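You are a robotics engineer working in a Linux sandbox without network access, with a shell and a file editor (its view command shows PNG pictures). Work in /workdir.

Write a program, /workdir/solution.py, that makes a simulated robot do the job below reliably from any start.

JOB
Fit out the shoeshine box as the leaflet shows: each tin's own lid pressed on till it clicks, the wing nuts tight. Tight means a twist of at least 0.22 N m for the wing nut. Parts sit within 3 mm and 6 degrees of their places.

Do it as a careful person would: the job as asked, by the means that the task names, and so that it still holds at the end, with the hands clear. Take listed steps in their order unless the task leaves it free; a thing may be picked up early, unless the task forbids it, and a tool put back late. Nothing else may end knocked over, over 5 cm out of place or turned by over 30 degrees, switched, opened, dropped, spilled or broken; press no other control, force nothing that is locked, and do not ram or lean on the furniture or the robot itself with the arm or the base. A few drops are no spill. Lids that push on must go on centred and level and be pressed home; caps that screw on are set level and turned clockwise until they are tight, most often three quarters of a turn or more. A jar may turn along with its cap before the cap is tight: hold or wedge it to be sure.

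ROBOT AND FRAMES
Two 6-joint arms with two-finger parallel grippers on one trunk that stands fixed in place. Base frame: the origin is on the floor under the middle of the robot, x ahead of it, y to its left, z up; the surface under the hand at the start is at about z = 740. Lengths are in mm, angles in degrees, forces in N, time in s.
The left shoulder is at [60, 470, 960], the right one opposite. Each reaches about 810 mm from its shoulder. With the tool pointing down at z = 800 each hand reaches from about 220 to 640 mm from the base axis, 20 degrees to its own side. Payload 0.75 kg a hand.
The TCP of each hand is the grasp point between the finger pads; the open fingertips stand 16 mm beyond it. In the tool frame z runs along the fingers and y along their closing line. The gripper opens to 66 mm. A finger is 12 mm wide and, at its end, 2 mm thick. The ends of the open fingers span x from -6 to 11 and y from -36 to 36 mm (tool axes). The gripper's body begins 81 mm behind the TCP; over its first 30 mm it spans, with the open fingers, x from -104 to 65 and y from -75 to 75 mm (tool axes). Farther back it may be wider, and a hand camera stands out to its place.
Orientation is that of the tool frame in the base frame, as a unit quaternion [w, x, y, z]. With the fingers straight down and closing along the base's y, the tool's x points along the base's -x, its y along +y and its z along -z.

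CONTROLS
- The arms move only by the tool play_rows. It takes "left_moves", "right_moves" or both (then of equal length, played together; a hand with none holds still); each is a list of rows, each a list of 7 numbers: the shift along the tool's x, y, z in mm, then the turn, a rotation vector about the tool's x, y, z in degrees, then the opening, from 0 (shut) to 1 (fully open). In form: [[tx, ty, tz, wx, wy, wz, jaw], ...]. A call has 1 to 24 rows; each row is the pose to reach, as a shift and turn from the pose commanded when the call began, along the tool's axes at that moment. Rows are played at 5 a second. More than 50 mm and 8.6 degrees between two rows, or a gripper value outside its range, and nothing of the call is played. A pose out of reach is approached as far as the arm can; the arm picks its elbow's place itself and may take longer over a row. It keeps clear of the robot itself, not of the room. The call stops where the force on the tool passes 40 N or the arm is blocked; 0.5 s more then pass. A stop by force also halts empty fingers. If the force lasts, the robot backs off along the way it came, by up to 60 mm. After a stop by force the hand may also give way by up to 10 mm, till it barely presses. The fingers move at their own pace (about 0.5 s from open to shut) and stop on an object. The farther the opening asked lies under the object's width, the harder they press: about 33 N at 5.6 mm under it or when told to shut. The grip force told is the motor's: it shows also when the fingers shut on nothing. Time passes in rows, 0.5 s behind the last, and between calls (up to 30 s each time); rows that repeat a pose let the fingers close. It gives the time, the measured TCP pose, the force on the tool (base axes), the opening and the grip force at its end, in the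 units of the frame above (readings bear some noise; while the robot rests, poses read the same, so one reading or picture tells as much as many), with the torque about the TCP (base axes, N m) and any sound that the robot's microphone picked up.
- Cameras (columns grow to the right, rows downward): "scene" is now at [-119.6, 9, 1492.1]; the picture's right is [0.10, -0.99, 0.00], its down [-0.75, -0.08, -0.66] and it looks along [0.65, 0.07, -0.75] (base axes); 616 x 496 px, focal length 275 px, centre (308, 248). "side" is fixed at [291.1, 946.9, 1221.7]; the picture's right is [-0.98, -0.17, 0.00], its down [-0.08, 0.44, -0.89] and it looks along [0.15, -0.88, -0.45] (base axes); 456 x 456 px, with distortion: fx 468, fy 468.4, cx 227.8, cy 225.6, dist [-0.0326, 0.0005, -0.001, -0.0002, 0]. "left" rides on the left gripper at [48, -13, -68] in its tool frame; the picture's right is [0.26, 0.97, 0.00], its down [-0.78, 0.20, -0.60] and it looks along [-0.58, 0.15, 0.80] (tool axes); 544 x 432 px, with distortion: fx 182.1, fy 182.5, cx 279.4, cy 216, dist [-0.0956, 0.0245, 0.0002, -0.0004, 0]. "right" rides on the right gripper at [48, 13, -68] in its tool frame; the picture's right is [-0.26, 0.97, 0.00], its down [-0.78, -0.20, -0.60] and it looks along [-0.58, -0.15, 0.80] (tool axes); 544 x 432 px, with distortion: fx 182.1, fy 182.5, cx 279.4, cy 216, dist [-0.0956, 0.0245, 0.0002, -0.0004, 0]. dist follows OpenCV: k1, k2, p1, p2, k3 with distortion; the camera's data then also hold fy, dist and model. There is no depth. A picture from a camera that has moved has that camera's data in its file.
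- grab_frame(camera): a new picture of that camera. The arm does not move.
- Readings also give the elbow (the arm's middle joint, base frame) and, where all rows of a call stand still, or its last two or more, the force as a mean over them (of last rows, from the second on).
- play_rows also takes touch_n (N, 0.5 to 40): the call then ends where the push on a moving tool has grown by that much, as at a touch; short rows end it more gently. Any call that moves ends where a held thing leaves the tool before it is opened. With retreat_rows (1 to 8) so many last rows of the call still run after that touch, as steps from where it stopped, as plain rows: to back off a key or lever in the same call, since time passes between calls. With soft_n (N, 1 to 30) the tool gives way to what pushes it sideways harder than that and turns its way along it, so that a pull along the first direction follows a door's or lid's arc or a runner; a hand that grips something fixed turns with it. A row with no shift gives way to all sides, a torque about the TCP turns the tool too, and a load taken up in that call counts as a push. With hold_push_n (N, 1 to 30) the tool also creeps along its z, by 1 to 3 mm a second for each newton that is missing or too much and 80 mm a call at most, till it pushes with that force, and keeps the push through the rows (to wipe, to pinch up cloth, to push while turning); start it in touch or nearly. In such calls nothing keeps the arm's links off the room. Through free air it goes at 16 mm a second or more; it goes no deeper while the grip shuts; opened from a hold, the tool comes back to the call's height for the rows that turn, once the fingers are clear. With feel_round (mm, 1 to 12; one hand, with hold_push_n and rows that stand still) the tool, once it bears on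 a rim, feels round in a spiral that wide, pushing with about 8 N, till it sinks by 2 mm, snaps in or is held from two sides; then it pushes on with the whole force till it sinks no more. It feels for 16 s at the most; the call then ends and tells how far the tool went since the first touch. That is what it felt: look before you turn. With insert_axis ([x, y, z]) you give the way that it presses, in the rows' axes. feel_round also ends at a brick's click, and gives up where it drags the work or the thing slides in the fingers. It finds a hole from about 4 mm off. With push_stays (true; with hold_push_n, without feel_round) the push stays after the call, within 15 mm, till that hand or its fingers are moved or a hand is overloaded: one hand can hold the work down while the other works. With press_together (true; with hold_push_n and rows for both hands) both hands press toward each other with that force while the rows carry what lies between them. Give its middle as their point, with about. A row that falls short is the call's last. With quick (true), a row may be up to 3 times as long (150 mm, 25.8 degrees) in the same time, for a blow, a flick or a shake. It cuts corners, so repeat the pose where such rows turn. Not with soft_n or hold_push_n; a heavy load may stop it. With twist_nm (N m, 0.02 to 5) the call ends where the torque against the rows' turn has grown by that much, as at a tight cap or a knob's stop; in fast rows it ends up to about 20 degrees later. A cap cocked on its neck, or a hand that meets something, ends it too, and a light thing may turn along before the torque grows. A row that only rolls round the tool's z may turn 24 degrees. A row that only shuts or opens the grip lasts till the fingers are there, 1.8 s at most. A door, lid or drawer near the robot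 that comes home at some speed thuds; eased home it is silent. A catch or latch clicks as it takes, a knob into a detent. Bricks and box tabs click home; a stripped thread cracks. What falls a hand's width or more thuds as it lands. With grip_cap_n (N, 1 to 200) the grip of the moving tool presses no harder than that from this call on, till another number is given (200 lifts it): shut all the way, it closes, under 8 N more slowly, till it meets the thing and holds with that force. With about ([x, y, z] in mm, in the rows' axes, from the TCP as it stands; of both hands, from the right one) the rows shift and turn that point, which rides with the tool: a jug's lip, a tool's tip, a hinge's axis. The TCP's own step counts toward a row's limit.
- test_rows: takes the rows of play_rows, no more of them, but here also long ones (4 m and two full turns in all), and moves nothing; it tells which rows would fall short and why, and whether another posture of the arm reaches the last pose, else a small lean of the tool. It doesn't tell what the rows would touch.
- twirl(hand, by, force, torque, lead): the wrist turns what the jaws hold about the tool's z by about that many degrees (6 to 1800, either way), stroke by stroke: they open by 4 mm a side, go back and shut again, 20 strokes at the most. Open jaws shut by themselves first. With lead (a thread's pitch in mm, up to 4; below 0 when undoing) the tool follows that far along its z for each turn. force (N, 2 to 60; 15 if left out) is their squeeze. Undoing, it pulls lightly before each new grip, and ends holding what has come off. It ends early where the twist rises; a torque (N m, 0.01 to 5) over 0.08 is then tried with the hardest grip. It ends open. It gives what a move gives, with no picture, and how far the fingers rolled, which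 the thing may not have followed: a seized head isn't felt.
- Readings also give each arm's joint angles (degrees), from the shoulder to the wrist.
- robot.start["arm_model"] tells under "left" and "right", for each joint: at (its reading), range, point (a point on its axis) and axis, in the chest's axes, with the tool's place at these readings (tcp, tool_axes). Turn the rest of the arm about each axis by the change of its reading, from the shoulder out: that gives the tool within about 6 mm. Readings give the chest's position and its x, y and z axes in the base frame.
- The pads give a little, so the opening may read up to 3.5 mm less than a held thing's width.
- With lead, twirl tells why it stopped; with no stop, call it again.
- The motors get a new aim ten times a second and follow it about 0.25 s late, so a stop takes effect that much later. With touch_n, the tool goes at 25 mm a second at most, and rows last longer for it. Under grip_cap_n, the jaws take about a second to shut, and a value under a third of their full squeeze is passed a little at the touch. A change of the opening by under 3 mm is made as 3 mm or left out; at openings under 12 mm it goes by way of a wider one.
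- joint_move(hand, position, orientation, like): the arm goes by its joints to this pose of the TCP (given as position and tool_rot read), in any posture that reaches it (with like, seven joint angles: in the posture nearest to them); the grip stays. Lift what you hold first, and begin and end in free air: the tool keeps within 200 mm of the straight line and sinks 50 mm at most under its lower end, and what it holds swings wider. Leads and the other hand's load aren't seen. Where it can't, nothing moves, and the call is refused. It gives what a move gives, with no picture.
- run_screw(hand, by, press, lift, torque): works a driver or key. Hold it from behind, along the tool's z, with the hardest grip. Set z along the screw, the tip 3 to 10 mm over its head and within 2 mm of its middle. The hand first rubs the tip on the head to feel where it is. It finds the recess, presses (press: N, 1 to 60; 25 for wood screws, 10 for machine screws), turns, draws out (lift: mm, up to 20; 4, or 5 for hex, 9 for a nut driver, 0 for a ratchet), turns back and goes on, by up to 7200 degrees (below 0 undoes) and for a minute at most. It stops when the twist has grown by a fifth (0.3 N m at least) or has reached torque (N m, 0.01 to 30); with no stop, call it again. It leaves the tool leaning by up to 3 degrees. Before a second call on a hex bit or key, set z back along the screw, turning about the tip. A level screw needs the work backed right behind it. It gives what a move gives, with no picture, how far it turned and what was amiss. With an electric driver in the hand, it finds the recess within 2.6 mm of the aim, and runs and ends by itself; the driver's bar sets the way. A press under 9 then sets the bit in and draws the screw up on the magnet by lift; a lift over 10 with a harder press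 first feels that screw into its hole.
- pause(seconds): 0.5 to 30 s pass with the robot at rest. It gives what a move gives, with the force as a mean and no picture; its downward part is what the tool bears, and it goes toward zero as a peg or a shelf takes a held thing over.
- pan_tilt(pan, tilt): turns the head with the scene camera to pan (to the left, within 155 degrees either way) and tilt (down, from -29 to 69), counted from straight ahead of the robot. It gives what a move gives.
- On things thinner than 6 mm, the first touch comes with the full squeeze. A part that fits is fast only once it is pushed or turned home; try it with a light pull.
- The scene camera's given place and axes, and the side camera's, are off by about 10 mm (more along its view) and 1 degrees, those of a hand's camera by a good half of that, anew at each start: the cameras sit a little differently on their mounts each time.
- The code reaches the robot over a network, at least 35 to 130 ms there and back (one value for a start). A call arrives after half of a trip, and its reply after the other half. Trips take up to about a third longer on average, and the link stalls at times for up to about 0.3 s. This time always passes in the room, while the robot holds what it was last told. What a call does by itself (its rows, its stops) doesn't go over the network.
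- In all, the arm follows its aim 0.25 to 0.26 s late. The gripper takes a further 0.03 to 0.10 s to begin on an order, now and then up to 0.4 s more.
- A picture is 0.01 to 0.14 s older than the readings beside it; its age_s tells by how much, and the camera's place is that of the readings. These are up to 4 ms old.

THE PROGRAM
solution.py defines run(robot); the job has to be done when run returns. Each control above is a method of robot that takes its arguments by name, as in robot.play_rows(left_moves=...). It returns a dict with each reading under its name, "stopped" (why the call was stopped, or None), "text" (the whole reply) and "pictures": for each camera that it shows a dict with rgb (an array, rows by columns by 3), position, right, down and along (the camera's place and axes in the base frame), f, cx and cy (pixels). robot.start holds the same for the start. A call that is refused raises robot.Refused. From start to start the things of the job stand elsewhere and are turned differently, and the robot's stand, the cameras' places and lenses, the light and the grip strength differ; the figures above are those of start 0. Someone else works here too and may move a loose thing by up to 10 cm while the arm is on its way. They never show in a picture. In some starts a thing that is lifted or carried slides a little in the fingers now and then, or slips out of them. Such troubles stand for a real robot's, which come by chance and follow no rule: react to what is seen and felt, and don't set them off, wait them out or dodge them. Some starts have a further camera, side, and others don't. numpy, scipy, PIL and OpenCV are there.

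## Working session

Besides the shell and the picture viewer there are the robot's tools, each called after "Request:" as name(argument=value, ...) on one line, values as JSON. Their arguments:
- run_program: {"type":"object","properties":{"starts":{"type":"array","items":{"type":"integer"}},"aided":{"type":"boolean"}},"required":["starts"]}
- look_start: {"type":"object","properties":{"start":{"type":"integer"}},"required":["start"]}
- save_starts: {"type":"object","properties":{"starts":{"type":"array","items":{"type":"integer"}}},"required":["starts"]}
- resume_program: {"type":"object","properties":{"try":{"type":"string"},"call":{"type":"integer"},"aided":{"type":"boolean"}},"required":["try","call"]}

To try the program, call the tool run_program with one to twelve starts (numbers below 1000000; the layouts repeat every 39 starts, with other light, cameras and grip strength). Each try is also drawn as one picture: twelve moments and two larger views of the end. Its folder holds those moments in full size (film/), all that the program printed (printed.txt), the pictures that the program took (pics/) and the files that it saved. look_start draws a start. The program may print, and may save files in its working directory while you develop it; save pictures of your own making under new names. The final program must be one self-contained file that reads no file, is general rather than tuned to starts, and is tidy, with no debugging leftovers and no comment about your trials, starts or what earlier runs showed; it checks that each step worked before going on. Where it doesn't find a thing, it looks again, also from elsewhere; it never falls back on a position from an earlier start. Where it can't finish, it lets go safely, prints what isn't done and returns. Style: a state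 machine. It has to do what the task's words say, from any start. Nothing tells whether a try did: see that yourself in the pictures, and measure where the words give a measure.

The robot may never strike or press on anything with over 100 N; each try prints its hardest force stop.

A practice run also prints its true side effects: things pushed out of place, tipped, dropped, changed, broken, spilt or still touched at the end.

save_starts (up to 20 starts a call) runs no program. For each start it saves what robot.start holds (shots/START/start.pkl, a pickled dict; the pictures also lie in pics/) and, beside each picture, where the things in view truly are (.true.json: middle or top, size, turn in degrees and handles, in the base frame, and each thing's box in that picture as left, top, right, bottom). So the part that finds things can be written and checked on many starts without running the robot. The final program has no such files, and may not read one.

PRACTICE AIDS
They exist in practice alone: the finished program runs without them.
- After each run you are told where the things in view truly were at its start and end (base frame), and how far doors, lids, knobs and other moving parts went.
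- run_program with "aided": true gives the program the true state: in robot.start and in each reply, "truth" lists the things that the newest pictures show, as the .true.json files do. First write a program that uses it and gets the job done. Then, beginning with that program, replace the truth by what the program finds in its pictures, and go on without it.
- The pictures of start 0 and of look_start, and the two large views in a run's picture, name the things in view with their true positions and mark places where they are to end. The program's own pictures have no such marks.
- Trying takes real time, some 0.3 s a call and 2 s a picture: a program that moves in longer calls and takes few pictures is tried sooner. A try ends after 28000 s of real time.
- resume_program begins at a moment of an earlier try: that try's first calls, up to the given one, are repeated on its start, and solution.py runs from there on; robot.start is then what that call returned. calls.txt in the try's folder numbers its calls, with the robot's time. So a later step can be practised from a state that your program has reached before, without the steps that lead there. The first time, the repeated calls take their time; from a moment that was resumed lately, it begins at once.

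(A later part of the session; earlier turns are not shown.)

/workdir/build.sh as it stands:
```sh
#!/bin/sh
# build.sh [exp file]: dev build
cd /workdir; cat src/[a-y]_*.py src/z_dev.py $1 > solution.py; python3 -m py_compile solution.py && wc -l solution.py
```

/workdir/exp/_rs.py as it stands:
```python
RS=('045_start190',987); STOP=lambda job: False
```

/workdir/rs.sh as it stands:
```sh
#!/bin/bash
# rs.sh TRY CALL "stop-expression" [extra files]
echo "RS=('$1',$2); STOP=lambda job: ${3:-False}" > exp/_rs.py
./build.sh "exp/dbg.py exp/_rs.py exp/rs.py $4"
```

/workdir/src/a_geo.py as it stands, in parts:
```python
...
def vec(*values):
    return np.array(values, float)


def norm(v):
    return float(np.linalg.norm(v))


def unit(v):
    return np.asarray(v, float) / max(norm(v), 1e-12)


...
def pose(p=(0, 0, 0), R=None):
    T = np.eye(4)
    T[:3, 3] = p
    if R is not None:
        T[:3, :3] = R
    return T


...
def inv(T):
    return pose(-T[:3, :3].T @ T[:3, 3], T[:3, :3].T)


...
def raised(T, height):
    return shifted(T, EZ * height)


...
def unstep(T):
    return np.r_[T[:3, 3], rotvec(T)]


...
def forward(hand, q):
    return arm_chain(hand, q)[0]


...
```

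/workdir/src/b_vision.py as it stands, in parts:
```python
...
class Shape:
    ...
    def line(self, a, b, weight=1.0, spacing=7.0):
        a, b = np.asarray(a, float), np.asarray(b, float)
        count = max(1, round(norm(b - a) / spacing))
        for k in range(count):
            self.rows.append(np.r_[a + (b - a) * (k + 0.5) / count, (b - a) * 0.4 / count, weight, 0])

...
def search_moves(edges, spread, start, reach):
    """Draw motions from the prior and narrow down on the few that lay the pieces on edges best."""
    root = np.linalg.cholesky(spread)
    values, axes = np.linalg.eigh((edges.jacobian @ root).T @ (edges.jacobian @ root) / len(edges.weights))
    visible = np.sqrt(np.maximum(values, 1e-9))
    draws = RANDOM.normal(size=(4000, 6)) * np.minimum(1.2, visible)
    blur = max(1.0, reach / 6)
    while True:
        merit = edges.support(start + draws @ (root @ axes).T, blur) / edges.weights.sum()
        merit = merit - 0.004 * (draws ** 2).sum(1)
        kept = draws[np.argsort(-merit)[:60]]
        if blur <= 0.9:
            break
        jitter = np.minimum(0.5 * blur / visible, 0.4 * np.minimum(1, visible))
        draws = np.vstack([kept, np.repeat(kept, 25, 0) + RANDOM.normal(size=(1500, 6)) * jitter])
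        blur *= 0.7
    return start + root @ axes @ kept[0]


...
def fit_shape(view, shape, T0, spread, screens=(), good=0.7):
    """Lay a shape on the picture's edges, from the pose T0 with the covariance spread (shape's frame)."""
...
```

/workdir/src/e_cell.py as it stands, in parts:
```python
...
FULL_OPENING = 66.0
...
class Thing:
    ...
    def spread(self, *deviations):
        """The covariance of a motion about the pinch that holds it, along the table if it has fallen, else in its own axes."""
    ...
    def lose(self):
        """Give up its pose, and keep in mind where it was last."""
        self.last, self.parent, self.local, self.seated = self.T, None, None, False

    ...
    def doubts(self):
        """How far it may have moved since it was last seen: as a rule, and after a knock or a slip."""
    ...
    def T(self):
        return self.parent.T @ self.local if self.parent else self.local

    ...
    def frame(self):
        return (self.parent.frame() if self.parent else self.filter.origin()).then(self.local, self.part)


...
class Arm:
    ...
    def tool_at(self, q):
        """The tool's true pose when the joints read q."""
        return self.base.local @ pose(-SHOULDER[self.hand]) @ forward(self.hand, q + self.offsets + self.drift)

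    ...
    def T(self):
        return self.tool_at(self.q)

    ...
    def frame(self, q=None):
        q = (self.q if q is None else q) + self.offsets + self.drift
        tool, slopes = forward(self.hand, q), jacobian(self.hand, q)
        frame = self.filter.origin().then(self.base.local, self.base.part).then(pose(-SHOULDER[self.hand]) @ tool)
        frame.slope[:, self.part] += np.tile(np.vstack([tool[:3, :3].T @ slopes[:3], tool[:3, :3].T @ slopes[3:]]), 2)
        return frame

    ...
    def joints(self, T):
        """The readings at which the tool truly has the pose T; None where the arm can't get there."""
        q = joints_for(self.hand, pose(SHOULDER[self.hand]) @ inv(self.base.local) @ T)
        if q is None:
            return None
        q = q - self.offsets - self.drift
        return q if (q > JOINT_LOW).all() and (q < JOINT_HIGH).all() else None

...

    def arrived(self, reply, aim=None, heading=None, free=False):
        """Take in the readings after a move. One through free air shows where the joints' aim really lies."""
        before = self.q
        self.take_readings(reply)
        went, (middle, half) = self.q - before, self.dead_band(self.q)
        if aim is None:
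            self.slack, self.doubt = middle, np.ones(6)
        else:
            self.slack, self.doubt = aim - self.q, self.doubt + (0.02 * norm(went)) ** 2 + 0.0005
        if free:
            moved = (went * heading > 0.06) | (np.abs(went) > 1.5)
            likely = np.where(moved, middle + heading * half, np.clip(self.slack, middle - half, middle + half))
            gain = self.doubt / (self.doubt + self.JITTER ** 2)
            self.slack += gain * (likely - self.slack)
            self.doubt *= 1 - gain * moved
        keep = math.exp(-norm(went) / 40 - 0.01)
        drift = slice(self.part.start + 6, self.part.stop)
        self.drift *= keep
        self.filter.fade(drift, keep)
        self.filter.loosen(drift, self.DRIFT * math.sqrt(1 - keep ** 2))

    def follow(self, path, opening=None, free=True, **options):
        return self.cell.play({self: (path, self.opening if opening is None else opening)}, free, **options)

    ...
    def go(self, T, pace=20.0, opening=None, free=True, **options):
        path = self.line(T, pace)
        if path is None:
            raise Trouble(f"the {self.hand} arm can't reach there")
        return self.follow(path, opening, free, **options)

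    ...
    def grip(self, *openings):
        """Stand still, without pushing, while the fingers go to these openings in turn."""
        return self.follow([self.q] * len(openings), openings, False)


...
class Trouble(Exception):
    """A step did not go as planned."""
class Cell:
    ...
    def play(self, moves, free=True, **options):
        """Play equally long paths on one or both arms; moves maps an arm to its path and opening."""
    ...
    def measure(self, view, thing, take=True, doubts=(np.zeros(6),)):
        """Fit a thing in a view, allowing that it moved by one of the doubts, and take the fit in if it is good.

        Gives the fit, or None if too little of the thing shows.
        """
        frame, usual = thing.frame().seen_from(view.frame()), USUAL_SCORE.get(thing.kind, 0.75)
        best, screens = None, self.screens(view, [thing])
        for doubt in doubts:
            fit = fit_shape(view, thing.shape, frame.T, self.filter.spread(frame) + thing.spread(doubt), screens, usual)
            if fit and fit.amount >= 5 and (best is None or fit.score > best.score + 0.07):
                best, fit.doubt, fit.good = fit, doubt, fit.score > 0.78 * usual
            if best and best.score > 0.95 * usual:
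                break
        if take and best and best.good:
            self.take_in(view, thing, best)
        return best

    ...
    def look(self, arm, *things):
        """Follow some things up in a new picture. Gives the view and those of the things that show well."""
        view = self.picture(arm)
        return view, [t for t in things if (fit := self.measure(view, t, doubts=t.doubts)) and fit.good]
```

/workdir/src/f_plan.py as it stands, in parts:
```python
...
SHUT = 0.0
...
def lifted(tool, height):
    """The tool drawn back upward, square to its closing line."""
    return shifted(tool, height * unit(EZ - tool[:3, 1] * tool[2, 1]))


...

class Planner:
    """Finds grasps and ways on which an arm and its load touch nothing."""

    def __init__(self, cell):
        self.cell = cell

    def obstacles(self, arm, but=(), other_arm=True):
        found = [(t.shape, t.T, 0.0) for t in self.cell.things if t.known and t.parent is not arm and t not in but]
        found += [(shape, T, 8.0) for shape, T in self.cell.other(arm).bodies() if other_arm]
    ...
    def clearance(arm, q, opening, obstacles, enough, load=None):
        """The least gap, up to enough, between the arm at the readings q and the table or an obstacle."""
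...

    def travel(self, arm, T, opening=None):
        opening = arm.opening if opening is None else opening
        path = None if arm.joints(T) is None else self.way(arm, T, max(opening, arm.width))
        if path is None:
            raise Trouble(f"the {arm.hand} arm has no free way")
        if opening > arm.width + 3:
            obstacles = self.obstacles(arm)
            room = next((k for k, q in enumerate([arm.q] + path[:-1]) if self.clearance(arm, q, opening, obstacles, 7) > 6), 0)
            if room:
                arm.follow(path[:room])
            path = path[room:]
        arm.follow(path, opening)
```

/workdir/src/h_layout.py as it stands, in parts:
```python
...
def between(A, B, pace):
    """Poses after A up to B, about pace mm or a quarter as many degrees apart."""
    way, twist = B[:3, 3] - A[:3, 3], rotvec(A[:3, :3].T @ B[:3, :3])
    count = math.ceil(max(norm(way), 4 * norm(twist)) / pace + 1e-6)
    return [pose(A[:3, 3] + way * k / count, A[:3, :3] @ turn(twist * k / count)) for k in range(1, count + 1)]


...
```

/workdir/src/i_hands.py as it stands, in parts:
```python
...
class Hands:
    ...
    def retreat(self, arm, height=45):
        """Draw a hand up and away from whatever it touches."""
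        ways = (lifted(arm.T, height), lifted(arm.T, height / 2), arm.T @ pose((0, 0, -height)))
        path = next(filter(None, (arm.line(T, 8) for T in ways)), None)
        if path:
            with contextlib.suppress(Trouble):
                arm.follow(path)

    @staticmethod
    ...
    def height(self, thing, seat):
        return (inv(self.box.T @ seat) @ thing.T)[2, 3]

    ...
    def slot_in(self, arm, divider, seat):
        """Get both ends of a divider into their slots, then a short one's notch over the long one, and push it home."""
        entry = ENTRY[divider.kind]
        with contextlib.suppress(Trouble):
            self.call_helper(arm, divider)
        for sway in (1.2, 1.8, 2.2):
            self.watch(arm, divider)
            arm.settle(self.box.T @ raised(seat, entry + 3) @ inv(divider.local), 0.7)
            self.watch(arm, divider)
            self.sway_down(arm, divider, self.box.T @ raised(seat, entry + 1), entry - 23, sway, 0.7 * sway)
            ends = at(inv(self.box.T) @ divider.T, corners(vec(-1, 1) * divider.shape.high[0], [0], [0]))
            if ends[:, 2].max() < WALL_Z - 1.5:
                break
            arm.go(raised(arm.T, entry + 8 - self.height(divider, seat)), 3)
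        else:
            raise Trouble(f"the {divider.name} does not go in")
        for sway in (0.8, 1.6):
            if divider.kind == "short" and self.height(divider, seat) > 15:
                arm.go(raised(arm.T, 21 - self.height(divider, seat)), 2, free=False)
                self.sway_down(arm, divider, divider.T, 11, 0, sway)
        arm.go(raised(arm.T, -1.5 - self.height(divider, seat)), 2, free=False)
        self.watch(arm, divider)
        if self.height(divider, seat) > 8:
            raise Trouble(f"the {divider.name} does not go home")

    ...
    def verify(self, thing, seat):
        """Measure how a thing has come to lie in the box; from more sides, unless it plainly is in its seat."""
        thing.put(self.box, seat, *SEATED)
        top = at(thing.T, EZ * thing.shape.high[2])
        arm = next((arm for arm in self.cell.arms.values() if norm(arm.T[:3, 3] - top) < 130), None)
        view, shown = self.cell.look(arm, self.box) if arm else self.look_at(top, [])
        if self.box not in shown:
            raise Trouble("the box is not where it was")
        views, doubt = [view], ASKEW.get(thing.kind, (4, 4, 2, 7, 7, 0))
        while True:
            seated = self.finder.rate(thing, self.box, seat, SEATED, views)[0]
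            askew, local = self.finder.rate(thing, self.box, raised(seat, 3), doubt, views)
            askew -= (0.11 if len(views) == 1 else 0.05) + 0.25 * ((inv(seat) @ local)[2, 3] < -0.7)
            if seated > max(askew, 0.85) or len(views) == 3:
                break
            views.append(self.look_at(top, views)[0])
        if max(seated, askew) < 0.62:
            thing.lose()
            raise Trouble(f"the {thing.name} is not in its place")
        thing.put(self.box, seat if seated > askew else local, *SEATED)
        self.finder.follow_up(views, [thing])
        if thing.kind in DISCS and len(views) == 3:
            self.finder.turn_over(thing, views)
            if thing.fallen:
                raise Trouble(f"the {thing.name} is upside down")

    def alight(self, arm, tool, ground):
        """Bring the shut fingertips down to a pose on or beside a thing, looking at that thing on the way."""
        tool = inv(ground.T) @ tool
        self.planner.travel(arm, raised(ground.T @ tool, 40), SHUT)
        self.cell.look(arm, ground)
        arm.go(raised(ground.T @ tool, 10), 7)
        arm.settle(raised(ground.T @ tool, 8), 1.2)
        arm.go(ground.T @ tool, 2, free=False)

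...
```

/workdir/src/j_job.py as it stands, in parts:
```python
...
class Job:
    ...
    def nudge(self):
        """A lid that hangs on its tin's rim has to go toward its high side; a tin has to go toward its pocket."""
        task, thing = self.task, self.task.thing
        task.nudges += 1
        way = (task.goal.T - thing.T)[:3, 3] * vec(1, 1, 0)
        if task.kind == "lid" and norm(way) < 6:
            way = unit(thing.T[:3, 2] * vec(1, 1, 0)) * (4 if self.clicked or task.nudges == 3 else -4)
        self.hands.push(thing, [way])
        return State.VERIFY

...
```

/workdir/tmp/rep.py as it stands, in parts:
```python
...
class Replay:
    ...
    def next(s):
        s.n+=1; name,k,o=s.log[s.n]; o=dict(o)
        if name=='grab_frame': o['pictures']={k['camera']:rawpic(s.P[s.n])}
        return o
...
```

```bash
cd /workdir && cat > tmp/e1.py <<'E'
from tmp.ed import *
cut('e_cell','        while True:\n            stride = unstep(inv(forward(self.hand, aim))','    def arrived(self, reply','''        for share in 0.9 ** np.arange(60):
            stride = unstep(inv(forward(self.hand, aim)) @ forward(self.hand, aim + share * (goal - aim)))
            if norm(stride[:3]) < 48 and norm(stride[3:]) < 8.2:
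                break
        return aim + share * (goal - aim)

''')
sub('e_cell','''        for doubt in doubts:
            fit = fit_shape(view, thing.shape, frame.T, self.filter.spread(frame) + thing.spread(doubt), screens, usual)
            if fit and fit.amount >= 5 and''','''        aside = isinstance(thing.parent, Arm) and view.arm is not thing.parent
        for doubt in doubts:
            fit = fit_shape(view, thing.shape, frame.T, self.filter.spread(frame) + thing.spread(doubt), screens, usual)
            least = 30 if aside and doubt is not doubts[0] else 5
            if fit and fit.amount >= least and''')
sub('i_hands','''        if self.height(divider, seat) > 8:
            raise Trouble(f"the {divider.name} does not go home")''','''        if self.height(divider, seat) > 15:
            raise Trouble(f"the {divider.name} does not go home")''')
sub('i_hands','''        """Draw a hand up and away from whatever it touches."""
        ways = (lifted(arm.T, height), lifted(arm.T, height / 2), arm.T @ pose((0, 0, -height)))
        path = next(filter(None, (arm.line(T, 8) for T in ways)), None)
        if path:
            with contextlib.suppress(Trouble):
                arm.follow(path)
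''','''        """Draw a hand up and away from whatever it touches. A held thing that sticks fast is put back and left there."""
        start, thing = arm.T, arm.held
        ways = (lifted(start, height), lifted(start, height / 2), start @ pose((0, 0, -height)))
        path = next(filter(None, (arm.line(T, 8) for T in ways)), None)
        if path:
            with contextlib.suppress(Trouble):
                arm.follow(path, free=not thing)
            if thing and norm((arm.tool_at(path[-1]) - arm.T)[:3, 3]) > 12:
                arm.go(start, 5, free=False)
                thing.lose()
                arm.grip(arm.grasp.loose)
                self.retreat(arm, height)
''')
sub('i_hands','if seated > max(askew, 0.85) or len(views) == 3:','if seated > max(askew, 0.85) and len(views) > (thing.kind == "tin") or len(views) == 3:')
sub('j_job','''        """A lid that hangs on its tin's rim has to go toward its high side; a tin has to go toward its pocket."""
        task, thing = self.task, self.task.thing
        task.nudges += 1
        way = (task.goal.T - thing.T)[:3, 3] * vec(1, 1, 0)
        if task.kind == "lid" and norm(way) < 6:
            way = unit(thing.T[:3, 2] * vec(1, 1, 0)) * (4 if self.clicked or task.nudges == 3 else -4)
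''','''        """A lid that hangs on its tin's rim has to go toward its high side; a tin toward its pocket and its low side."""
        task, thing = self.task, self.task.thing
        task.nudges += 1
        way, lean = (task.goal.T - thing.T)[:3, 3] * vec(1, 1, 0), thing.T[:3, 2] * vec(1, 1, 0)
        if task.kind == "tin":
            way = unit(way + 25 * lean) * max(3, norm(way))
        elif norm(way) < 6:
            way = unit(lean) * (4 if self.clicked or task.nudges == 3 else -4)
''')
E
./py tmp/e1.py; cat exp/rs.py; grep "==\|>>>\|verify" runs/053_start240/trace.txt | sed -n 28,62p | cut -c1-220
```

```text
def main(robot):
    job=upgrade(restore(robot,*RS)); JOB[0]=job
    while job.state is not State.DONE and not STOP(job): job.state=job.advance()
[207]   verify short 1.02 1.05 d (-0.7 0.5 0.0 -0.0 -0.1 -0.0)
== [206-207] t360 cpu1 VERIFY -> CHECK (0.9 0.0 0.1) true in box (-47.0 -0.8 12.0) tilt 0
== [207-207] t360 cpu0 CHECK -> LOOK_OVER 
== [207-210] t368 cpu0 LOOK_OVER -> PLAN 
== [210-210] t368 cpu15 PLAN -> APPROACH black tin at (313.4 481.6 740.0) -> (278.7 22.4 756.0) left cost 0.1 lean 5 drop 0
== [210-212] t386 cpu0 APPROACH -> PICK 
== [212-220] t392 cpu0 PICK -> SET_DOWN 
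== [220-230] t406 cpu1 SET_DOWN -> LOOK_OVER (277.1 20.5 756.0) true [275.0, 18.0, 767.0] yaw 49.0 tilt 0
== [230-233] t412 cpu0 LOOK_OVER -> PLAN 
== [233-233] t412 cpu10 PLAN -> APPROACH black tin at (277.1 20.5 756.0) -> box right cost 10.1 lean 20 drop 14
== [233-236] t429 cpu0 APPROACH -> PICK 
== [236-244] t436 cpu0 PICK -> INSERT 
== [244-257] t456 cpu1 INSERT -> VERIFY 
[258]   verify tin 0.97 0.99 d (-0.6 -0.2 -0.0 0.0 -0.0 0.0)
== [257-258] t456 cpu0 VERIFY -> CHECK (0.6 -0.0 0.1) true in box (-95.3 -40.7 5.0) tilt 0
== [258-258] t456 cpu0 CHECK -> LOOK_OVER 
== [258-261] t464 cpu0 LOOK_OVER -> PLAN 
== [261-261] t464 cpu2 PLAN -> APPROACH brown tin at (613.2 192.3 740.0) -> box left cost 7.5 lean 30 drop 8
== [261-263] t471 cpu0 APPROACH -> PICK 
== [263-269] t477 cpu0 PICK -> INSERT 
== [269-283] t492 cpu1 INSERT -> VERIFY 
[284]   verify tin 1.04 1.06 d (0.5 0.1 0.1 -0.2 0.1 0.0)
== [283-284] t492 cpu0 VERIFY -> CHECK (0.5 0.1 0.2) true in box (0.7 -38.0 5.0) tilt 0
== [284-284] t492 cpu0 CHECK -> LOOK_OVER 
== [284-287] t499 cpu0 LOOK_OVER -> PLAN 
== [287-287] t499 cpu7 PLAN -> APPROACH neutral tin at (642.7 359.4 740.0) -> box left cost 9.5 lean 20 drop 14
== [287-289] t511 cpu1 APPROACH -> PICK 
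== [289-296] t518 cpu0 PICK -> INSERT 
== [296-319] t549 cpu2 INSERT -> VERIFY 
[320]   verify tin 0.87 0.92 d (0.8 -0.2 0.0 0.0 -0.0 -0.0)
== [319-320] t549 cpu0 VERIFY -> CHECK (0.9 0.0 0.0) true in box (96.7 -40.3 4.0) tilt 8
== [320-320] t549 cpu0 CHECK -> LOOK_OVER 
== [320-323] t556 cpu0 LOOK_OVER -> PLAN 
== [323-323] t556 cpu4 PLAN -> APPROACH black lid at (421.3 326.3 740.0) -> box left cost 12.9 lean 40 drop 18
== [323-325] t565 cpu0 APPROACH -> PICK 
```

```bash
cd /workdir && ./rs.sh 053_start240 319 "job.task.kind=='bottle'"
```

```text
3410 solution.py
```

Request:
resume_program(try="053_start240", call=319, aided=true)

```text
start 240: the program ran to its end; ended at 901 s after 185 calls; force stops 1, the hardest at 44 N; side effects: none; picture: runs/054_start240/film.png
truly, at the start (base frame, mm): shoeshine box middle [470.0, -17.0, 815.0], turned 90.0 degrees; long divider middle [468.0, -256.0, 764.0], turned -1.0 degrees; short divider middle [467.0, -298.0, 764.0], turned -1.0 degrees; short divider middle [466.0, -340.0, 764.0], turned -1.0 degrees; small black polish tin middle [314.0, 478.0, 751.0], turned 54.0 degrees; small brown polish tin middle [611.0, 187.0, 751.0], turned -53.0 degrees; small neutral polish tin middle [642.0, 354.0, 751.0], turned 74.0 degrees; blue-capped bottle middle [503.0, 261.0, 784.0], turned -129.0 degrees; red-capped bottle middle [620.0, -70.0, 784.0], turned -121.0 degrees; round dauber middle [677.0, -336.0, 782.0], turned -153.0 degrees; round dauber middle [269.0, -387.0, 782.0], turned 145.0 degrees; footrest bar middle [277.0, -80.0, 748.0], turned -89.0 degrees; rubber-topped foot pad middle [622.0, -538.0, 756.0], turned -49.0 degrees; black tin lid middle [421.0, 322.0, 745.0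], turned -156.0 degrees; brown tin lid middle [270.0, 220.0, 745.0], turned -75.0 degrees; neutral tin lid middle [361.0, 200.0, 745.0], turned 63.0 degrees
truly, at the end (base frame, mm): shoeshine box middle [411.0, -29.0, 815.0], turned 93.0 degrees; long divider middle [411.0, -28.0, 770.0], turned 93.0 degrees; short divider middle [409.0, 18.0, 770.0], turned -177.0 degrees; short divider middle [414.0, -75.0, 770.0], turned 3.0 degrees; small black polish tin middle [454.0, -123.0, 756.0], turned -92.0 degrees; small brown polish tin middle [450.0, -28.0, 756.0], turned -53.0 degrees; small neutral polish tin middle [445.0, 68.0, 756.0], turned -170.0 degrees; blue-capped bottle middle [503.0, 261.0, 784.0], turned -129.0 degrees; red-capped bottle middle [620.0, -70.0, 784.0], turned -121.0 degrees; round dauber middle [677.0, -336.0, 782.0], turned -153.0 degrees; round dauber middle [269.0, -387.0, 782.0], turned 145.0 degrees; footrest bar middle [277.0, -80.0, 748.0], turned -89.0 degrees; rubber-topped foot pad middle [622.0, -538.0, 756.0], turned -49.0 degrees; black tin lid middle [454.0, -123.0, 764.0], turned 127.0 degrees; brown tin lid middle [450.0, -28.0, 764.0], turned 34.0 degrees; neutral tin lid middle [445.0, 68.0, 764.0], turned 6.0 degrees
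[334] NUDGE: a move was cut short: stopped in row 8 (left hand): the force on the tool passed its limit at 44 N (the readings are from after the stop); the commanded pose is now the measured one
[457] PICK: the left hand has no proper hold
[504] calls 186 real 279 cpu 77
```

```bash
cd /workdir && cut -c1-230 runs/054_start240/trace.txt | head -150
```

```text
[320]   look l box 0.78/290 d (0.2 -0.1 0.0 0.0 -0.0 0.1)  w57.2
[324]   look l box 0.78/264 d (-0.0 0.2 0.0 0.0 0.0 0.0)  w65.9
[329]   look r box 0.68/258 d (0.1 -0.1 -0.0 0.0 0.0 -0.0)  w65.9
[329]   verify tin 0.88 0.92 0.74 0.97 0.70 0.96 0.97 1.00 d (2.5 -1.4 2.8 -0.8 -7.7 -0.1)
== [319-329] t572 cpu4 VERIFY -> CHECK (2.8 2.8 7.7) true in box (96.7 -40.3 4.0) tilt 8
== [329-329] t572 cpu0 CHECK -> NUDGE 
[333]   look l box 0.64/109W d (-11.8 10.1 -0.0 0.0 0.0 1.8)  w0.0
[334]    !! play_rows stopped in row 8 (left hand): the force on the tool passed its limit at 44 N (the readings are from after the stop); the commanded pose is now the measured one ['stopped in row 8 (left hand): the force on the
>>> NUDGE: a move was cut short: stopped in row 8 (left hand): the force on the tool passed its limit at 44 N (the readings are from after the stop); the commanded pose is now the measured one
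== [329-334] t596 cpu8 NUDGE -> RECOVER 
== [334-336] t599 cpu0 RECOVER -> LOOK_OVER 
== [336-338] t604 cpu0 LOOK_OVER -> PLAN 
== [338-338] t604 cpu0 PLAN -> VERIFY 
[340]   look l box 0.74/338 d (0.2 0.3 0.0 -0.0 0.0 0.0)  w65.9
[343]   look l box 0.74/282 d (0.0 0.1 0.0 -0.0 0.0 -0.0)  w65.9
[343]   verify tin 0.81 0.98 0.90 0.92 d (0.5 -0.3 -0.4 -0.0 0.0 -0.0)
== [338-343] t619 cpu3 VERIFY -> CHECK (0.6 -0.4 0.0) true in box (95.1 -39.0 5.0) tilt 0
== [343-343] t619 cpu0 CHECK -> LOOK_OVER 
== [343-346] t627 cpu0 LOOK_OVER -> PLAN 
== [346-346] t627 cpu17 PLAN -> APPROACH black lid at (421.3 326.2 740.0) -> (279.8 -57.3 756.0) left cost 0.1 lean 5 drop 0
[348]   look l lid 0.79/105 d (0.1 -0.3 -0.0 0.0 0.0 -0.0)  w65.9
== [346-348] t648 cpu0 APPROACH -> PICK 
[350]   look l lid 0.82/112 d (0.0 -0.1 -0.0 0.0 0.0 0.0)  w65.9
[355]   look l lid 0.92/114 d (0.8 -0.2 0.6 0.2 -0.2 -0.0)  w56.5
== [348-355] t654 cpu0 PICK -> SET_DOWN 
[358]   look l box 0.77/150 bar 0.90/73 lid 0.88/114 d (-0.0 0.0 0.1 0.1 0.1 0.0)  w56.5
[360]   look l lid 0.88/114 d (0.0 -0.0 -0.0 -0.0 -0.1 -0.0)  w56.5
[365]   look l lid 0.80/86 d (0.2 0.1 -0.0 -0.0 0.0 -0.0)  w65.9
== [355-365] t668 cpu0 SET_DOWN -> LOOK_OVER (280.5 -57.6 756.0) true [277.0, -60.0, 761.0] yaw -166.0 tilt 0
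== [365-368] t675 cpu0 LOOK_OVER -> PLAN 
== [368-368] t675 cpu7 PLAN -> APPROACH black lid at (280.5 -57.6 756.0) -> box right cost 6.4 lean 10 drop 16
[371]   look r box 0.84/218 bar 0.90/90 lid 0.68/90 d (-0.9 -0.4 -0.0 -0.0 -0.0 0.0)  w63.0
== [368-371] t689 cpu0 APPROACH -> PICK 
[373]   look r lid 0.81/100 d (-0.2 0.1 -0.0 -0.0 -0.0 0.0)  w63.0
[377]   look r lid 0.85/108 d (-0.3 0.4 0.5 -0.0 0.0 -0.0)  w56.5
== [371-377] t695 cpu0 PICK -> INSERT 
[379]   look r box 0.77/163 lid 0.83/107 d (0.0 -0.0 -0.1 -0.1 -0.2 0.0) seat (-1.1 0.6 42.3) tilt 0.1 w56.5
[381]   look r box 0.76/141 lid 0.81/107 d (0.0 0.0 0.1 -0.1 -0.3 0.0) seat (0.1 0.9 20.4) tilt 0.2 w56.5
[383]   look r box 0.75/144 lid 0.81/107 d (-0.0 0.0 0.0 -0.0 0.0 -0.0) seat (1.7 -0.8 14.2) tilt 0.6 w56.5
== [377-391] t711 cpu1 INSERT -> VERIFY 
[392]   look r box 0.72/232 d (-0.0 -0.3 0.0 0.0 0.0 0.0)  w60.5
[394]   look r box 0.77/256 d (-0.0 0.3 -0.0 0.0 -0.0 0.1)  w65.5
[397]   look r box 0.75/203 d (-0.3 0.0 -0.0 0.0 -0.0 -0.1)  w65.5
[397]   verify lid 0.82 0.83 0.78 0.81 0.83 0.84 0.85 0.81 d (0.2 0.3 0.3 -0.0 0.1 -0.0)
== [391-397] t725 cpu5 VERIFY -> CHECK (0.3 0.3 0.1) true in box (-95.2 -39.1 20.0) tilt 0
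== [397-397] t725 cpu0 CHECK -> PRESS 
[399]   look r box 0.70/213 d (-0.0 -0.2 -0.0 0.0 -0.0 -0.0)  w0.0
[404]    !! play_rows None ['heard: snap']
== [397-406] t742 cpu1 PRESS -> VERIFY 
[407]   look r box 0.74/215 d (-0.1 -0.1 0.0 0.0 -0.0 0.0)  w0.0
[407]   verify lid 0.93 0.93 d (-0.7 0.3 -0.3 0.0 -0.1 0.0)
== [406-407] t742 cpu1 VERIFY -> CHECK (1.1 -0.3 0.1) true in box (-96.2 -39.0 19.0) tilt 0
== [407-407] t742 cpu0 CHECK -> LOOK_OVER 
== [407-409] t747 cpu0 LOOK_OVER -> PLAN 
== [409-409] t747 cpu2 PLAN -> APPROACH brown lid at (270.5 222.9 740.0) -> box left cost 4.2 lean 20 drop 12
[412]   look l box 0.94/19 bar 0.88/10 lid 0.78/106 d (-0.3 -0.2 -0.0 0.0 -0.0 -0.0)  w65.9
== [409-412] t756 cpu0 APPROACH -> PICK 
[414]   look l lid 0.85/108 d (-0.1 -0.1 -0.0 0.0 -0.0 0.0)  w65.9
[418]   look l lid 0.84/106 d (-0.3 0.1 0.0 0.2 0.0 0.0)  w56.5
== [412-418] t762 cpu0 PICK -> INSERT 
[421]   look l box 0.76/140 lid 0.86/106 d (-0.1 -0.0 0.0 -0.1 0.1 -0.0) seat (-3.6 -0.4 48.0) tilt 0.5 w56.5
[423]   look l box 0.74/117 lid 0.85/105 d (-0.1 -0.0 -0.0 -0.0 0.1 0.0) seat (0.6 -1.4 21.0) tilt 0.3 w56.5
[425]   look l box 0.75/96 lid 0.87/99 d (0.0 -0.0 0.0 0.0 -0.1 0.0) seat (-0.6 0.9 12.1) tilt 0.3 w56.5
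== [418-434] t783 cpu1 INSERT -> VERIFY 
[435]   look l box 0.79/194 d (0.2 0.0 0.0 -0.0 0.0 0.0)  w61.6
[435]   verify lid 0.95 0.95 d (0.1 -0.1 -0.1 0.1 0.0 -0.0)
== [434-435] t783 cpu0 VERIFY -> CHECK (0.4 -0.1 0.1) true in box (0.0 -38.1 20.0) tilt 0
== [435-435] t783 cpu0 CHECK -> PRESS 
[437]   look l box 0.76/256 d (0.4 -0.3 0.0 0.0 0.0 -0.1)  w0.0
[444]    !! play_rows None ['heard: snap']
== [435-446] t796 cpu1 PRESS -> VERIFY 
[447]   look l box 0.77/280 d (0.1 -0.1 0.0 0.0 -0.0 -0.0)  w0.0
[447]   verify lid 0.97 1.01 d (-1.5 -0.3 -0.4 0.2 -0.3 0.0)
== [446-447] t796 cpu0 VERIFY -> CHECK (1.2 -0.4 0.4) true in box (-1.0 -39.0 19.0) tilt 0
== [447-447] t796 cpu0 CHECK -> LOOK_OVER 
== [447-450] t803 cpu0 LOOK_OVER -> PLAN 
== [450-450] t803 cpu4 PLAN -> APPROACH neutral lid at (361.6 203.8 740.0) -> box left cost 6.9 lean 15 drop 18
[452]   look l box 0.80/29 bar - lid 0.78/100W d (-2.7 6.6 -0.0 0.0 -0.0 0.0)  w65.9
== [450-452] t811 cpu0 APPROACH -> PICK 
[454]   look l lid 0.04/109 d (0.0 0.0 0.0 0.0 0.0 0.0)  w65.9
>>> PICK: the left hand has no proper hold
== [452-457] t815 cpu0 PICK -> RECOVER 
== [457-459] t818 cpu0 RECOVER -> LOOK_OVER 
== [459-461] t822 cpu0 LOOK_OVER -> PLAN missing ['neutral lid']
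== [461-461] t822 cpu0 PLAN -> TRACE 
[464]   look l box 0.79/220 d (0.0 0.0 0.0 -0.0 -0.0 0.1)  w65.9
[464]   locate neutral lid 2 merit 1.22 (322.8 283.7 745.1) tilt 0 yaw 96 (3, 3, 0.02, 0.02, 0.02, 0.02) cpu 1 true [([322.0, 280.0, 745.0], 0)]
[466]   look l box 0.93/53 d (-0.1 0.1 0.0 0.0 -0.0 -0.0)  w65.9
[466]   locate neutral lid 3 merit 1.16 (322.7 283.0 745.1) tilt 0 yaw 102 (3, 3, 0.02, 0.02, 0.02, 0.02) cpu 9 true [([322.0, 280.0, 745.0], 0)]
== [461-466] t832 cpu11 TRACE -> LOOK_OVER 
== [466-469] t848 cpu0 LOOK_OVER -> PLAN 
== [469-469] t848 cpu4 PLAN -> APPROACH neutral lid at (322.6 282.9 740.0) -> box left cost 6.9 lean 15 drop 18
[471]   look l box 0.86/111 lid 0.81/98 d (-0.1 0.4 -0.0 0.0 0.0 -0.0)  w65.9
== [469-471] t856 cpu0 APPROACH -> PICK 
[473]   look l lid 0.84/109 d (0.1 0.1 0.0 0.0 0.0 0.0)  w65.9
[477]   look l lid 0.87/108 d (0.0 -0.2 0.2 0.1 0.3 -0.0)  w56.5
== [471-477] t862 cpu0 PICK -> INSERT 
[479]   look l box 0.73/258 lid 0.82/108 d (0.0 0.0 -0.0 0.1 -0.2 -0.0) seat (-2.5 0.9 44.6) tilt 0.2 w56.5
[481]   look l box 0.73/220 lid 0.77/108 d (-0.0 -0.0 0.1 0.0 0.0 -0.0) seat (1.6 1.8 18.0) tilt 0.4 w56.5
[483]   look l box 0.74/202 lid 0.76/108 d (0.0 -0.0 0.0 0.1 0.0 -0.0) seat (1.0 0.8 10.2) tilt 0.1 w56.5
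== [477-494] t882 cpu2 INSERT -> VERIFY 
[495]   look l box 0.71/318 d (0.6 0.0 -0.0 0.0 0.0 0.0)  w63.7
[495]   verify lid 0.91 0.96 d (-0.6 0.4 -0.0 0.0 0.0 0.0)
== [494-495] t882 cpu1 VERIFY -> CHECK (0.3 -0.0 0.0) true in box (95.1 -39.0 20.0) tilt 0
== [495-495] t882 cpu0 CHECK -> PRESS 
[498]   look l box 0.79/227 d (-0.2 -0.0 0.0 0.0 -0.0 0.0)  w0.0
[501]    !! play_rows None ['heard: snap']
== [495-503] t901 cpu1 PRESS -> VERIFY 
[504]   look l box 0.79/240 d (0.0 -0.2 0.0 0.0 -0.0 0.0)  w0.0
[504]   verify lid 0.95 0.96 d (0.3 0.3 -0.2 -0.0 0.1 0.0)
== [503-504] t901 cpu0 VERIFY -> CHECK (0.7 -0.2 0.1) true in box (95.1 -39.0 19.0) tilt 0
== [504-504] t901 cpu0 CHECK -> LOOK_OVER 
>>> calls 186 real 279 cpu 77
```

```bash
cd /workdir && cat tmp/cl.py; ./py tmp/cl.py 054_start240 0 18 | cut -c1-250; cat tmp/tr.py; ./py tmp/tr.py 054_start240 319 "neutral polish" | head -20; ls runs/054_start240 runs/054_start240/pics | head -60
```

```text
from dev import *
L=load(sys.argv[1]); base=int(sys.argv[4]) if len(sys.argv)>4 else 0
for i in range(int(sys.argv[2]),int(sys.argv[3])+1):
    n,k,o=L[i-base]
    hs=[h for h in('left','right') if h+'_moves' in k]
    if not hs: print(i,n,k); continue
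    for h in hs:
        r=np.array(k[h+'_moves']); print(i,h[0],len(r),r[-1],'pos',np.array(o[h+'_position']),'F',np.array(o[h+'_wrist_force']),'w',o[h+'_gripper_width'],'t%.1f'%o['clock'],{a:b for a,b in k.items() if 'moves' not in a and a!='insert_axis'} or '',(o['stopped'] or '')[:40],o.get('heard',''))
0 start {}
1 grab_frame {'camera': 'left'}
2 l 3 [  4.8   -3.11 -20.69   0.53   0.9   -5.7    0.87] pos [461.5  79.9 856.6] F [ 10.2 -12.9  -2.8] w 57.2 t550.4   
3 l 24 [ -39.12  -13.46   -7.37  -20.6     2.75 -136.1     1.  ] pos [425.7  60.1 853. ] F [  5.7 -11.3  -1.6] w 65.9 t555.8   
4 l 6 [ 15.78  -7.01   8.92  -0.94  -3.33 -27.93   1.  ] pos [417.9  55.  849.7] F [ 0.5 -0.8  2.1] w 65.9 t557.5   
5 grab_frame {'camera': 'left'}
6 l 24 [-255.94  437.6   -94.58    2.26   35.96   25.46    1.  ] pos [ 316.   502.3 1078.4] F [5.3 0.4 2.4] w 65.9 t563.8   
7 l 4 [62.98 24.62  1.62  5.84 -0.04  6.68  1.  ] pos [ 250.6  519.6 1081.3] F [4.5 0.6 2.5] w 65.9 t565.2   
8 r 24 [-263.05  424.66  160.81  -39.86  -36.56 -106.88    1.  ] pos [507.8 -98.9 912.7] F [-9.5 -4.4  0.5] w 65.9 t570.6   
9 r 3 [-15.42  -7.89  72.92  -0.48  -5.5  -10.76   1.  ] pos [500.5 -34.2 872.2] F [-10.6  -6.    2.6] w 65.9 t571.7   
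10 grab_frame {'camera': 'right'}
11 r 24 [ -20.36  330.93 -428.43   34.07   40.56  101.1     1.  ] pos [ 309.6 -494.1 1080.7] F [ 6.  -0.3  2. ] w 65.9 t579.8   
12 r 3 [64.01 -8.17 -3.06  6.07  2.72 16.36  1.  ] pos [ 251.  -520.5 1081. ] F [ 3.6 -0.6  2.6] w 65.9 t580.9   
13 l 24 [-214.44 -403.4   262.43  -16.22  -18.14  -78.59    0.  ] pos [473.  131.6 826.1] F [-6.6 10.4  5.2] w 0.0 t593.6   
14 grab_frame {'camera': 'left'}
15 l 8 [41.55 22.51 25.37 -0.74  0.38 -0.08  0.  ] pos [472.5 124.4 819.3] F [ 3.5 -3.6  0.3] w 0.0 t596.1  stopped in row 8 (left hand): the force  
16 l 1 [0.   0.   0.   0.   0.   0.   0.12] pos [472.6 124.9 819.4] F [ 1.7 -1.6  0.8] w 7.9 t597.5   
17 l 6 [-20.25  -1.   -51.38   0.85   0.51   0.01   0.12] pos [470.8 126.2 860.2] F [-0.2 -0.3 -4.6] w 7.9 t599.2   
18 l 23 [-412.89  273.64  -60.28   14.47   18.64   80.71    0.12] pos [ 251.7  520.4 1083.5] F [4.5 0.2 4.6] w 7.9 t604.4   
from dev import *
# tr.py RUN base names...: truth in box frame at each picture
run,base=sys.argv[1],int(sys.argv[2]); L=load(run); last=None
for i,(n,k,o) in enumerate(L):
    ts=o.get('truth') or []
    b=[t for t in ts if 'box' in t['name']]
    if n!='grab_frame' or not b: continue
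    B=flat(*b[0]['centre'][:2],740,b[0]['yaw'])
    s=' '.join('%s %s t%s'%(t['name'][:14],at(inv(B),vec(*t['centre'])).round(1),t['tilt']) for t in ts if any(w in t['name'] for w in sys.argv[3:]))
    s+=' box %s %s'%(b[0]['centre'],b[0]['yaw'])
    if s!=last: print(base+i,s)
    last=s
320 small neutral  [ 96.7 -40.3  19. ] t8 box [426.0, -13.0, 815.0] 89.0
333 small neutral  [ 95.6 -40.4  19. ] t8 box [416.0, -26.0, 815.0] 92.0
338 small neutral  [ 95.1 -39.   16. ] t0 box [411.0, -30.0, 815.0] 93.0
435 small neutral  [ 95.1 -39.   16. ] t0 box [411.0, -29.0, 815.0] 93.0
runs/054_start240:
calls.txt
ck_0319.pkl
ck_0334.pkl
ck_0338.pkl
ck_0346.pkl
ck_0368.pkl
ck_0377.pkl
ck_0391.pkl
ck_0406.pkl
ck_0409.pkl
ck_0418.pkl
ck_0434.pkl
ck_0446.pkl
ck_0450.pkl
ck_0457.pkl
ck_0461.pkl
ck_0469.pkl
ck_0477.pkl
ck_0494.pkl
ck_0503.pkl
film
film.png
items.pkl
log.pkl
pics
printed.txt
solution.py
trace.txt

runs/054_start240/pics:
360_left.json
360_left.png
364_left.json
364_left.png
370_right.json
370_right.png
374_left.json
374_left.png
380_scene.json
380_scene.png
382_left.json
382_left.png
385_left.json
385_left.png
388_scene.json
388_scene.png
390_left.json
390_left.png
392_left.json
392_left.png
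397_left.json
397_left.png
401_left.json
401_left.png
403_left.json
403_left.png
408_left.json
408_left.png
411_scene.json
```

```bash
cd /workdir && cat > tmp/e1.py <<'E'
from tmp.ed import *
cut('f_plan','    def travel(self, arm, T, opening=None):',None,'''    def travel(self, arm, T, opening=None):
        """Go to T by a free way. Out of a tight place and into one the hand moves slowly; the fingers move in between."""
        opening = arm.opening if opening is None else opening
        widest, obstacles = max(opening, arm.width), self.obstacles(arm)
        path = None if arm.joints(T) is None else self.way(arm, T, widest)
        if path is None:
            raise Trouble(f"the {arm.hand} arm has no free way")
        path = [arm.q] + path
        roomy = [k for k, q in enumerate(path) if self.clearance(arm, q, widest, obstacles, 8, arm.held) > 7] or [0]
        first, last = roomy[0], roomy[-1]
        arm.follow(slowly(path[:first + 1]))
        arm.follow(path[first + 1:last + 1] or [path[last]], opening)
        arm.follow(slowly(path[last:]))
''')
sub('f_plan','''class Planner:''','''def slowly(path):
    """The way on from the first of some joint readings, in steps a third as long."""
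    return [a + (b - a) * share / 3 for a, b in zip(path, path[1:]) for share in (1, 2, 3)]


class Planner:''')
sub('e_cell','''        return self.cell.play({self: (path, self.opening if opening is None else opening)}, free, **options)''',
'''        return self.cell.play({self: (path, self.opening if opening is None else opening)}, free, **options) if path else None''')
sub('i_hands','''        tool = inv(ground.T) @ tool
        self.planner.travel(arm, raised(ground.T @ tool, 40), SHUT)
        self.cell.look(arm, ground)
        arm.go(raised(ground.T @ tool, 10), 7)
''','''        tool, obstacles = inv(ground.T) @ tool, self.planner.obstacles(arm)
        rooms = {height: self.planner.clearance(arm, q, FULL_OPENING / 2, obstacles, 10) for height in (40, 60, 80, 100)
                 if (q := arm.joints(raised(ground.T @ tool, height))) is not None}
        self.planner.travel(arm, raised(ground.T @ tool, max(rooms, key=rooms.get, default=40)), SHUT)
        for height in (30, 10):
            self.cell.look(arm, ground)
            arm.go(raised(ground.T @ tool, height), 7)
''')
E
./py tmp/e1.py; grep -n "\.follow(" src/*.py | grep -v "def " | cut -c1-170
```

```text
src/e_cell.py:273:        return self.follow(path, opening, free, **options)
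src/e_cell.py:295:                self.follow([self.q + np.clip(np.linalg.solve(slopes, off[:2]), -1.5, 1.5) @ wrist])
src/e_cell.py:314:        return self.follow([self.q] * len(openings), openings, False)
src/f_plan.py:346:        arm.follow(slowly(path[:first + 1]))
src/f_plan.py:347:        arm.follow(path[first + 1:last + 1] or [path[last]], opening)
src/f_plan.py:348:        arm.follow(slowly(path[last:]))
src/i_hands.py:37:                arm.follow(path, free=not thing)
src/i_hands.py:233:                arm.follow([arm.q] * 2, hold_push_n=FEEL_PUSH[thing.kind], feel_round=3, insert_axis=(-arm.T[2, :3]).tolist())
src/i_hands.py:250:        arm.follow(path, free=False)
src/i_hands.py:371:            stopped = arm.follow([arm.bearing(touch, -EZ * share * force) for share in (0.85, 1, 1)], free=False)["stopped"]
src/i_hands.py:375:            arm.follow([arm.bearing(touch, -EZ * share * force) for share in (0.6, 0.2)], free=False)
src/i_hands.py:471:        helper.follow([helper.bearing(helper.q, -EZ * STEADY_FORCE)] * 2, free=False)
src/i_hands.py:493:            near.follow(self.layout.stud_path(near, near_x, haul.pull, leans), free=False)
src/j_job.py:103:                arm.follow(self.planner.sweep(arm, arm.q, arm.joints(T)))
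src/j_job.py:105:            arm.follow(self.planner.sweep(arm, arm.q, paths[arm][-1]))
```

```bash
cd /workdir && cat > tmp/e1.py <<'E'
from tmp.ed import *
sub('f_plan','''        opening = arm.opening if opening is None else opening
        widest, obstacles = max(opening, arm.width), self.obstacles(arm)
''','''        opening, obstacles = arm.opening if opening is None else opening, self.obstacles(arm)
        if opening < arm.width - 3 and not arm.held and self.clearance(arm, arm.q, opening, obstacles, 3) > 2:
            arm.grip(opening)
        widest = max(opening, arm.width)
''')
sub('i_hands','self.planner.clearance(arm, q, FULL_OPENING / 2, obstacles, 10) for height in (40, 60, 80, 100)','self.planner.clearance(arm, q, SHUT, obstacles, 10) for height in (40, 60, 80)')
E
./py tmp/e1.py; ./rs.sh 053_start240 319 "job.task.kind=='lid'"
```

```text
3421 solution.py
```

Request:
resume_program(try="053_start240", call=319, aided=true)

```text
start 240: the program ran to its end; ended at 607 s after 25 calls; force stops 0; side effects: none; picture: runs/055_start240/film.png
truly, at the start (base frame, mm): shoeshine box middle [470.0, -17.0, 815.0], turned 90.0 degrees; long divider middle [468.0, -256.0, 764.0], turned -1.0 degrees; short divider middle [467.0, -298.0, 764.0], turned -1.0 degrees; short divider middle [466.0, -340.0, 764.0], turned -1.0 degrees; small black polish tin middle [314.0, 478.0, 751.0], turned 54.0 degrees; small brown polish tin middle [611.0, 187.0, 751.0], turned -53.0 degrees; small neutral polish tin middle [642.0, 354.0, 751.0], turned 74.0 degrees; blue-capped bottle middle [503.0, 261.0, 784.0], turned -129.0 degrees; red-capped bottle middle [620.0, -70.0, 784.0], turned -121.0 degrees; round dauber middle [677.0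, -336.0, 782.0], turned -153.0 degrees; round dauber middle [269.0, -387.0, 782.0], turned 145.0 degrees; footrest bar middle [277.0, -80.0, 748.0], turned -89.0 degrees; rubber-topped foot pad middle [622.0, -538.0, 756.0], turned -49.0 degrees; black tin lid middle [421.0, 322.0, 745.0], turned -156.0 degrees; brown tin lid middle [270.0, 220.0, 745.0], turned -75.0 degrees; neutral tin lid middle [361.0, 200.0, 745.0], turned 63.0 degrees
truly, at the end (base frame, mm): shoeshine box middle [426.0, -13.0, 815.0], turned 89.0 degrees; long divider middle [427.0, -13.0, 770.0], turned 89.0 degrees; short divider middle [427.0, 33.0, 770.0], turned 179.0 degrees; short divider middle [426.0, -60.0, 770.0], turned -1.0 degrees; small black polish tin middle [465.0, -110.0, 756.0], turned -96.0 degrees; small brown polish tin middle [464.0, -13.0, 756.0], turned -57.0 degrees; small neutral polish tin middle [468.0, 80.0, 756.0], turned -174.0 degrees; blue-capped bottle middle [503.0, 261.0, 784.0], turned -129.0 degrees; red-capped bottle middle [620.0, -70.0, 784.0], turned -121.0 degrees; round dauber middle [677.0, -336.0, 782.0], turned -153.0 degrees; round dauber middle [269.0, -387.0, 782.0], turned 145.0 degrees; footrest bar middle [277.0, -80.0, 748.0], turned -89.0 degrees; rubber-topped foot pad middle [622.0, -538.0, 756.0], turned -49.0 degrees; black tin lid middle [421.0, 322.0, 745.0], turned -156.0 degrees; brown tin lid middle [270.0, 220.0, 745.0], turned -75.0 degrees; neutral tin lid middle [361.0, 200.0, 745.0], turned 63.0 degrees
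[344] calls 26 real 48 cpu 14
```

```bash
cd /workdir && cut -c1-230 runs/055_start240/trace.txt | head -50;  ./py tmp/tr.py 055_start240 319 "neutral polish" | head -20; ./rs.sh 044_start190 327 "job.task.kind=='bottle'"; grep "==" runs/044_start190/trace.txt | grep -B3 -A8 "\[327-" | cut -c1-200
```

```text
[320]   look l box 0.78/291 d (0.3 -0.1 0.0 0.0 -0.0 0.1)  w57.2
[323]   look l box 0.78/225 d (0.2 0.1 0.0 0.0 0.0 -0.0)  w65.9
[326]   look l box 0.72/306 d (-0.2 0.1 -0.0 -0.0 -0.0 0.0)  w65.9
[326]   verify tin 0.90 0.95 0.77 0.98 0.70 0.95 0.96 1.06 d (2.9 -1.3 3.8 -2.0 -6.6 -0.1)
== [319-326] t562 cpu3 VERIFY -> CHECK (3.2 3.8 6.9) true in box (96.7 -40.3 4.0) tilt 8
== [326-326] t562 cpu0 CHECK -> NUDGE 
[332]   look l box 0.76/169 d (-0.0 -0.0 0.0 -0.0 -0.0 0.0)  w0.0
[334]   look l box 0.76/130 d (0.0 0.0 0.0 0.0 0.0 -0.0)  w0.0
== [326-339] t596 cpu8 NUDGE -> VERIFY 
[340]   look l box 0.78/156 d (0.2 -0.1 0.0 0.0 0.0 0.0)  w0.0
[344]   look l box 0.73/368 d (-0.1 0.4 0.0 0.0 0.0 -0.0)  w65.9
[344]   verify tin 0.97 0.96 0.94 0.94 d (-0.5 -1.0 0.0 -0.0 0.1 -0.0)
== [339-344] t607 cpu2 VERIFY -> CHECK (1.2 0.0 0.1) true in box (93.7 -40.4 5.0) tilt 0
== [344-344] t607 cpu0 CHECK -> LOOK_OVER 
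>>> calls 26 real 48 cpu 14
320 small neutral  [ 96.7 -40.3  19. ] t8 box [426.0, -13.0, 815.0] 89.0
340 small neutral  [ 93.7 -40.4  16. ] t0 box [426.0, -13.0, 815.0] 89.0
3421 solution.py
== [301-303] t553 cpu0 APPROACH -> PICK 
== [303-310] t560 cpu0 PICK -> INSERT 
== [310-327] t588 cpu2 INSERT -> VERIFY 
== [327-335] t610 cpu4 VERIFY -> CHECK (3.3 2.9 10.0) true in box (-2.1 -36.0 16.0) tilt 10
== [335-335] t610 cpu0 CHECK -> NUDGE 
== [335-347] t636 cpu0 NUDGE -> VERIFY 
== [347-353] t654 cpu5 VERIFY -> CHECK (0.6 0.3 0.3) true in box (-1.5 -40.0 20.0) tilt 0
== [353-353] t654 cpu0 CHECK -> PRESS 
== [353-363] t673 cpu1 PRESS -> VERIFY 
== [363-367] t680 cpu2 VERIFY -> CHECK (0.6 -0.2 0.2) true in box (-1.5 -40.0 19.0) tilt 0
== [367-367] t680 cpu0 CHECK -> LOOK_OVER 
== [367-370] t689 cpu0 LOOK_OVER -> PLAN 
```

```bash
cd /workdir && ./rs.sh 044_start190 327 "job.task.colour=='neutral'"
```

```text
3421 solution.py
```

Request:
resume_program(try="044_start190", call=327, aided=true)

```text
start 190: the program ran to its end; ended at 668 s after 38 calls; force stops 0; side effects: none; picture: runs/056_start190/film.png
truly, at the start (base frame, mm): shoeshine box middle [505.0, 3.0, 815.0], turned -123.0 degrees; long divider middle [491.0, -216.0, 764.0], turned -2.0 degrees; short divider middle [489.0, -258.0, 764.0], turned -2.0 degrees; short divider middle [487.0, -300.0, 764.0], turned -2.0 degrees; small black polish tin middle [359.0, 392.0, 751.0], turned 0.0 degrees; small brown polish tin middle [612.0, 367.0, 751.0], turned -47.0 degrees; small neutral polish tin middle [508.0, 268.0, 751.0], turned -90.0 degrees; blue-capped bottle middle [412.0, 314.0, 784.0], turned -37.0 degrees; red-capped bottle middle [509.0, 391.0, 784.0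], turned 74.0 degrees; round dauber middle [303.0, -509.0, 782.0], turned 62.0 degrees; round dauber middle [276.0, -205.0, 782.0], turned -84.0 degrees; footrest bar middle [293.0, 38.0, 748.0], turned -87.0 degrees; rubber-topped foot pad middle [639.0, -374.0, 752.0], turned 98.0 degrees; black tin lid middle [291.0, 497.0, 745.0], turned -108.0 degrees; brown tin lid middle [387.0, 233.0, 745.0], turned -2.0 degrees; neutral tin lid middle [409.0, 504.0, 745.0], turned -178.0 degrees
truly, at the end (base frame, mm): shoeshine box middle [442.0, 25.0, 815.0], turned -85.0 degrees; long divider middle [441.0, 25.0, 770.0], turned 95.0 degrees; short divider middle [437.0, 72.0, 770.0], turned 5.0 degrees; short divider middle [446.0, -22.0, 770.0], turned -175.0 degrees; small black polish tin middle [395.0, 116.0, 756.0], turned -150.0 degrees; small brown polish tin middle [402.0, 20.0, 756.0], turned -79.0 degrees; small neutral polish tin middle [411.0, -74.0, 756.0], turned 26.0 degrees; blue-capped bottle middle [412.0, 314.0, 784.0], turned -37.0 degrees; red-capped bottle middle [509.0, 391.0, 784.0], turned 74.0 degrees; round dauber middle [303.0, -509.0, 782.0], turned 62.0 degrees; round dauber middle [276.0, -205.0, 782.0], turned -84.0 degrees; footrest bar middle [293.0, 38.0, 748.0], turned -87.0 degrees; rubber-topped foot pad middle [639.0, -374.0, 752.0], turned 98.0 degrees; black tin lid middle [395.0, 116.0, 764.0], turned 21.0 degrees; brown tin lid middle [402.0, 20.0, 764.0], turned 76.0 degrees; neutral tin lid middle [409.0, 504.0, 745.0], turned -178.0 degrees
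[365] calls 39 real 79 cpu 25
```

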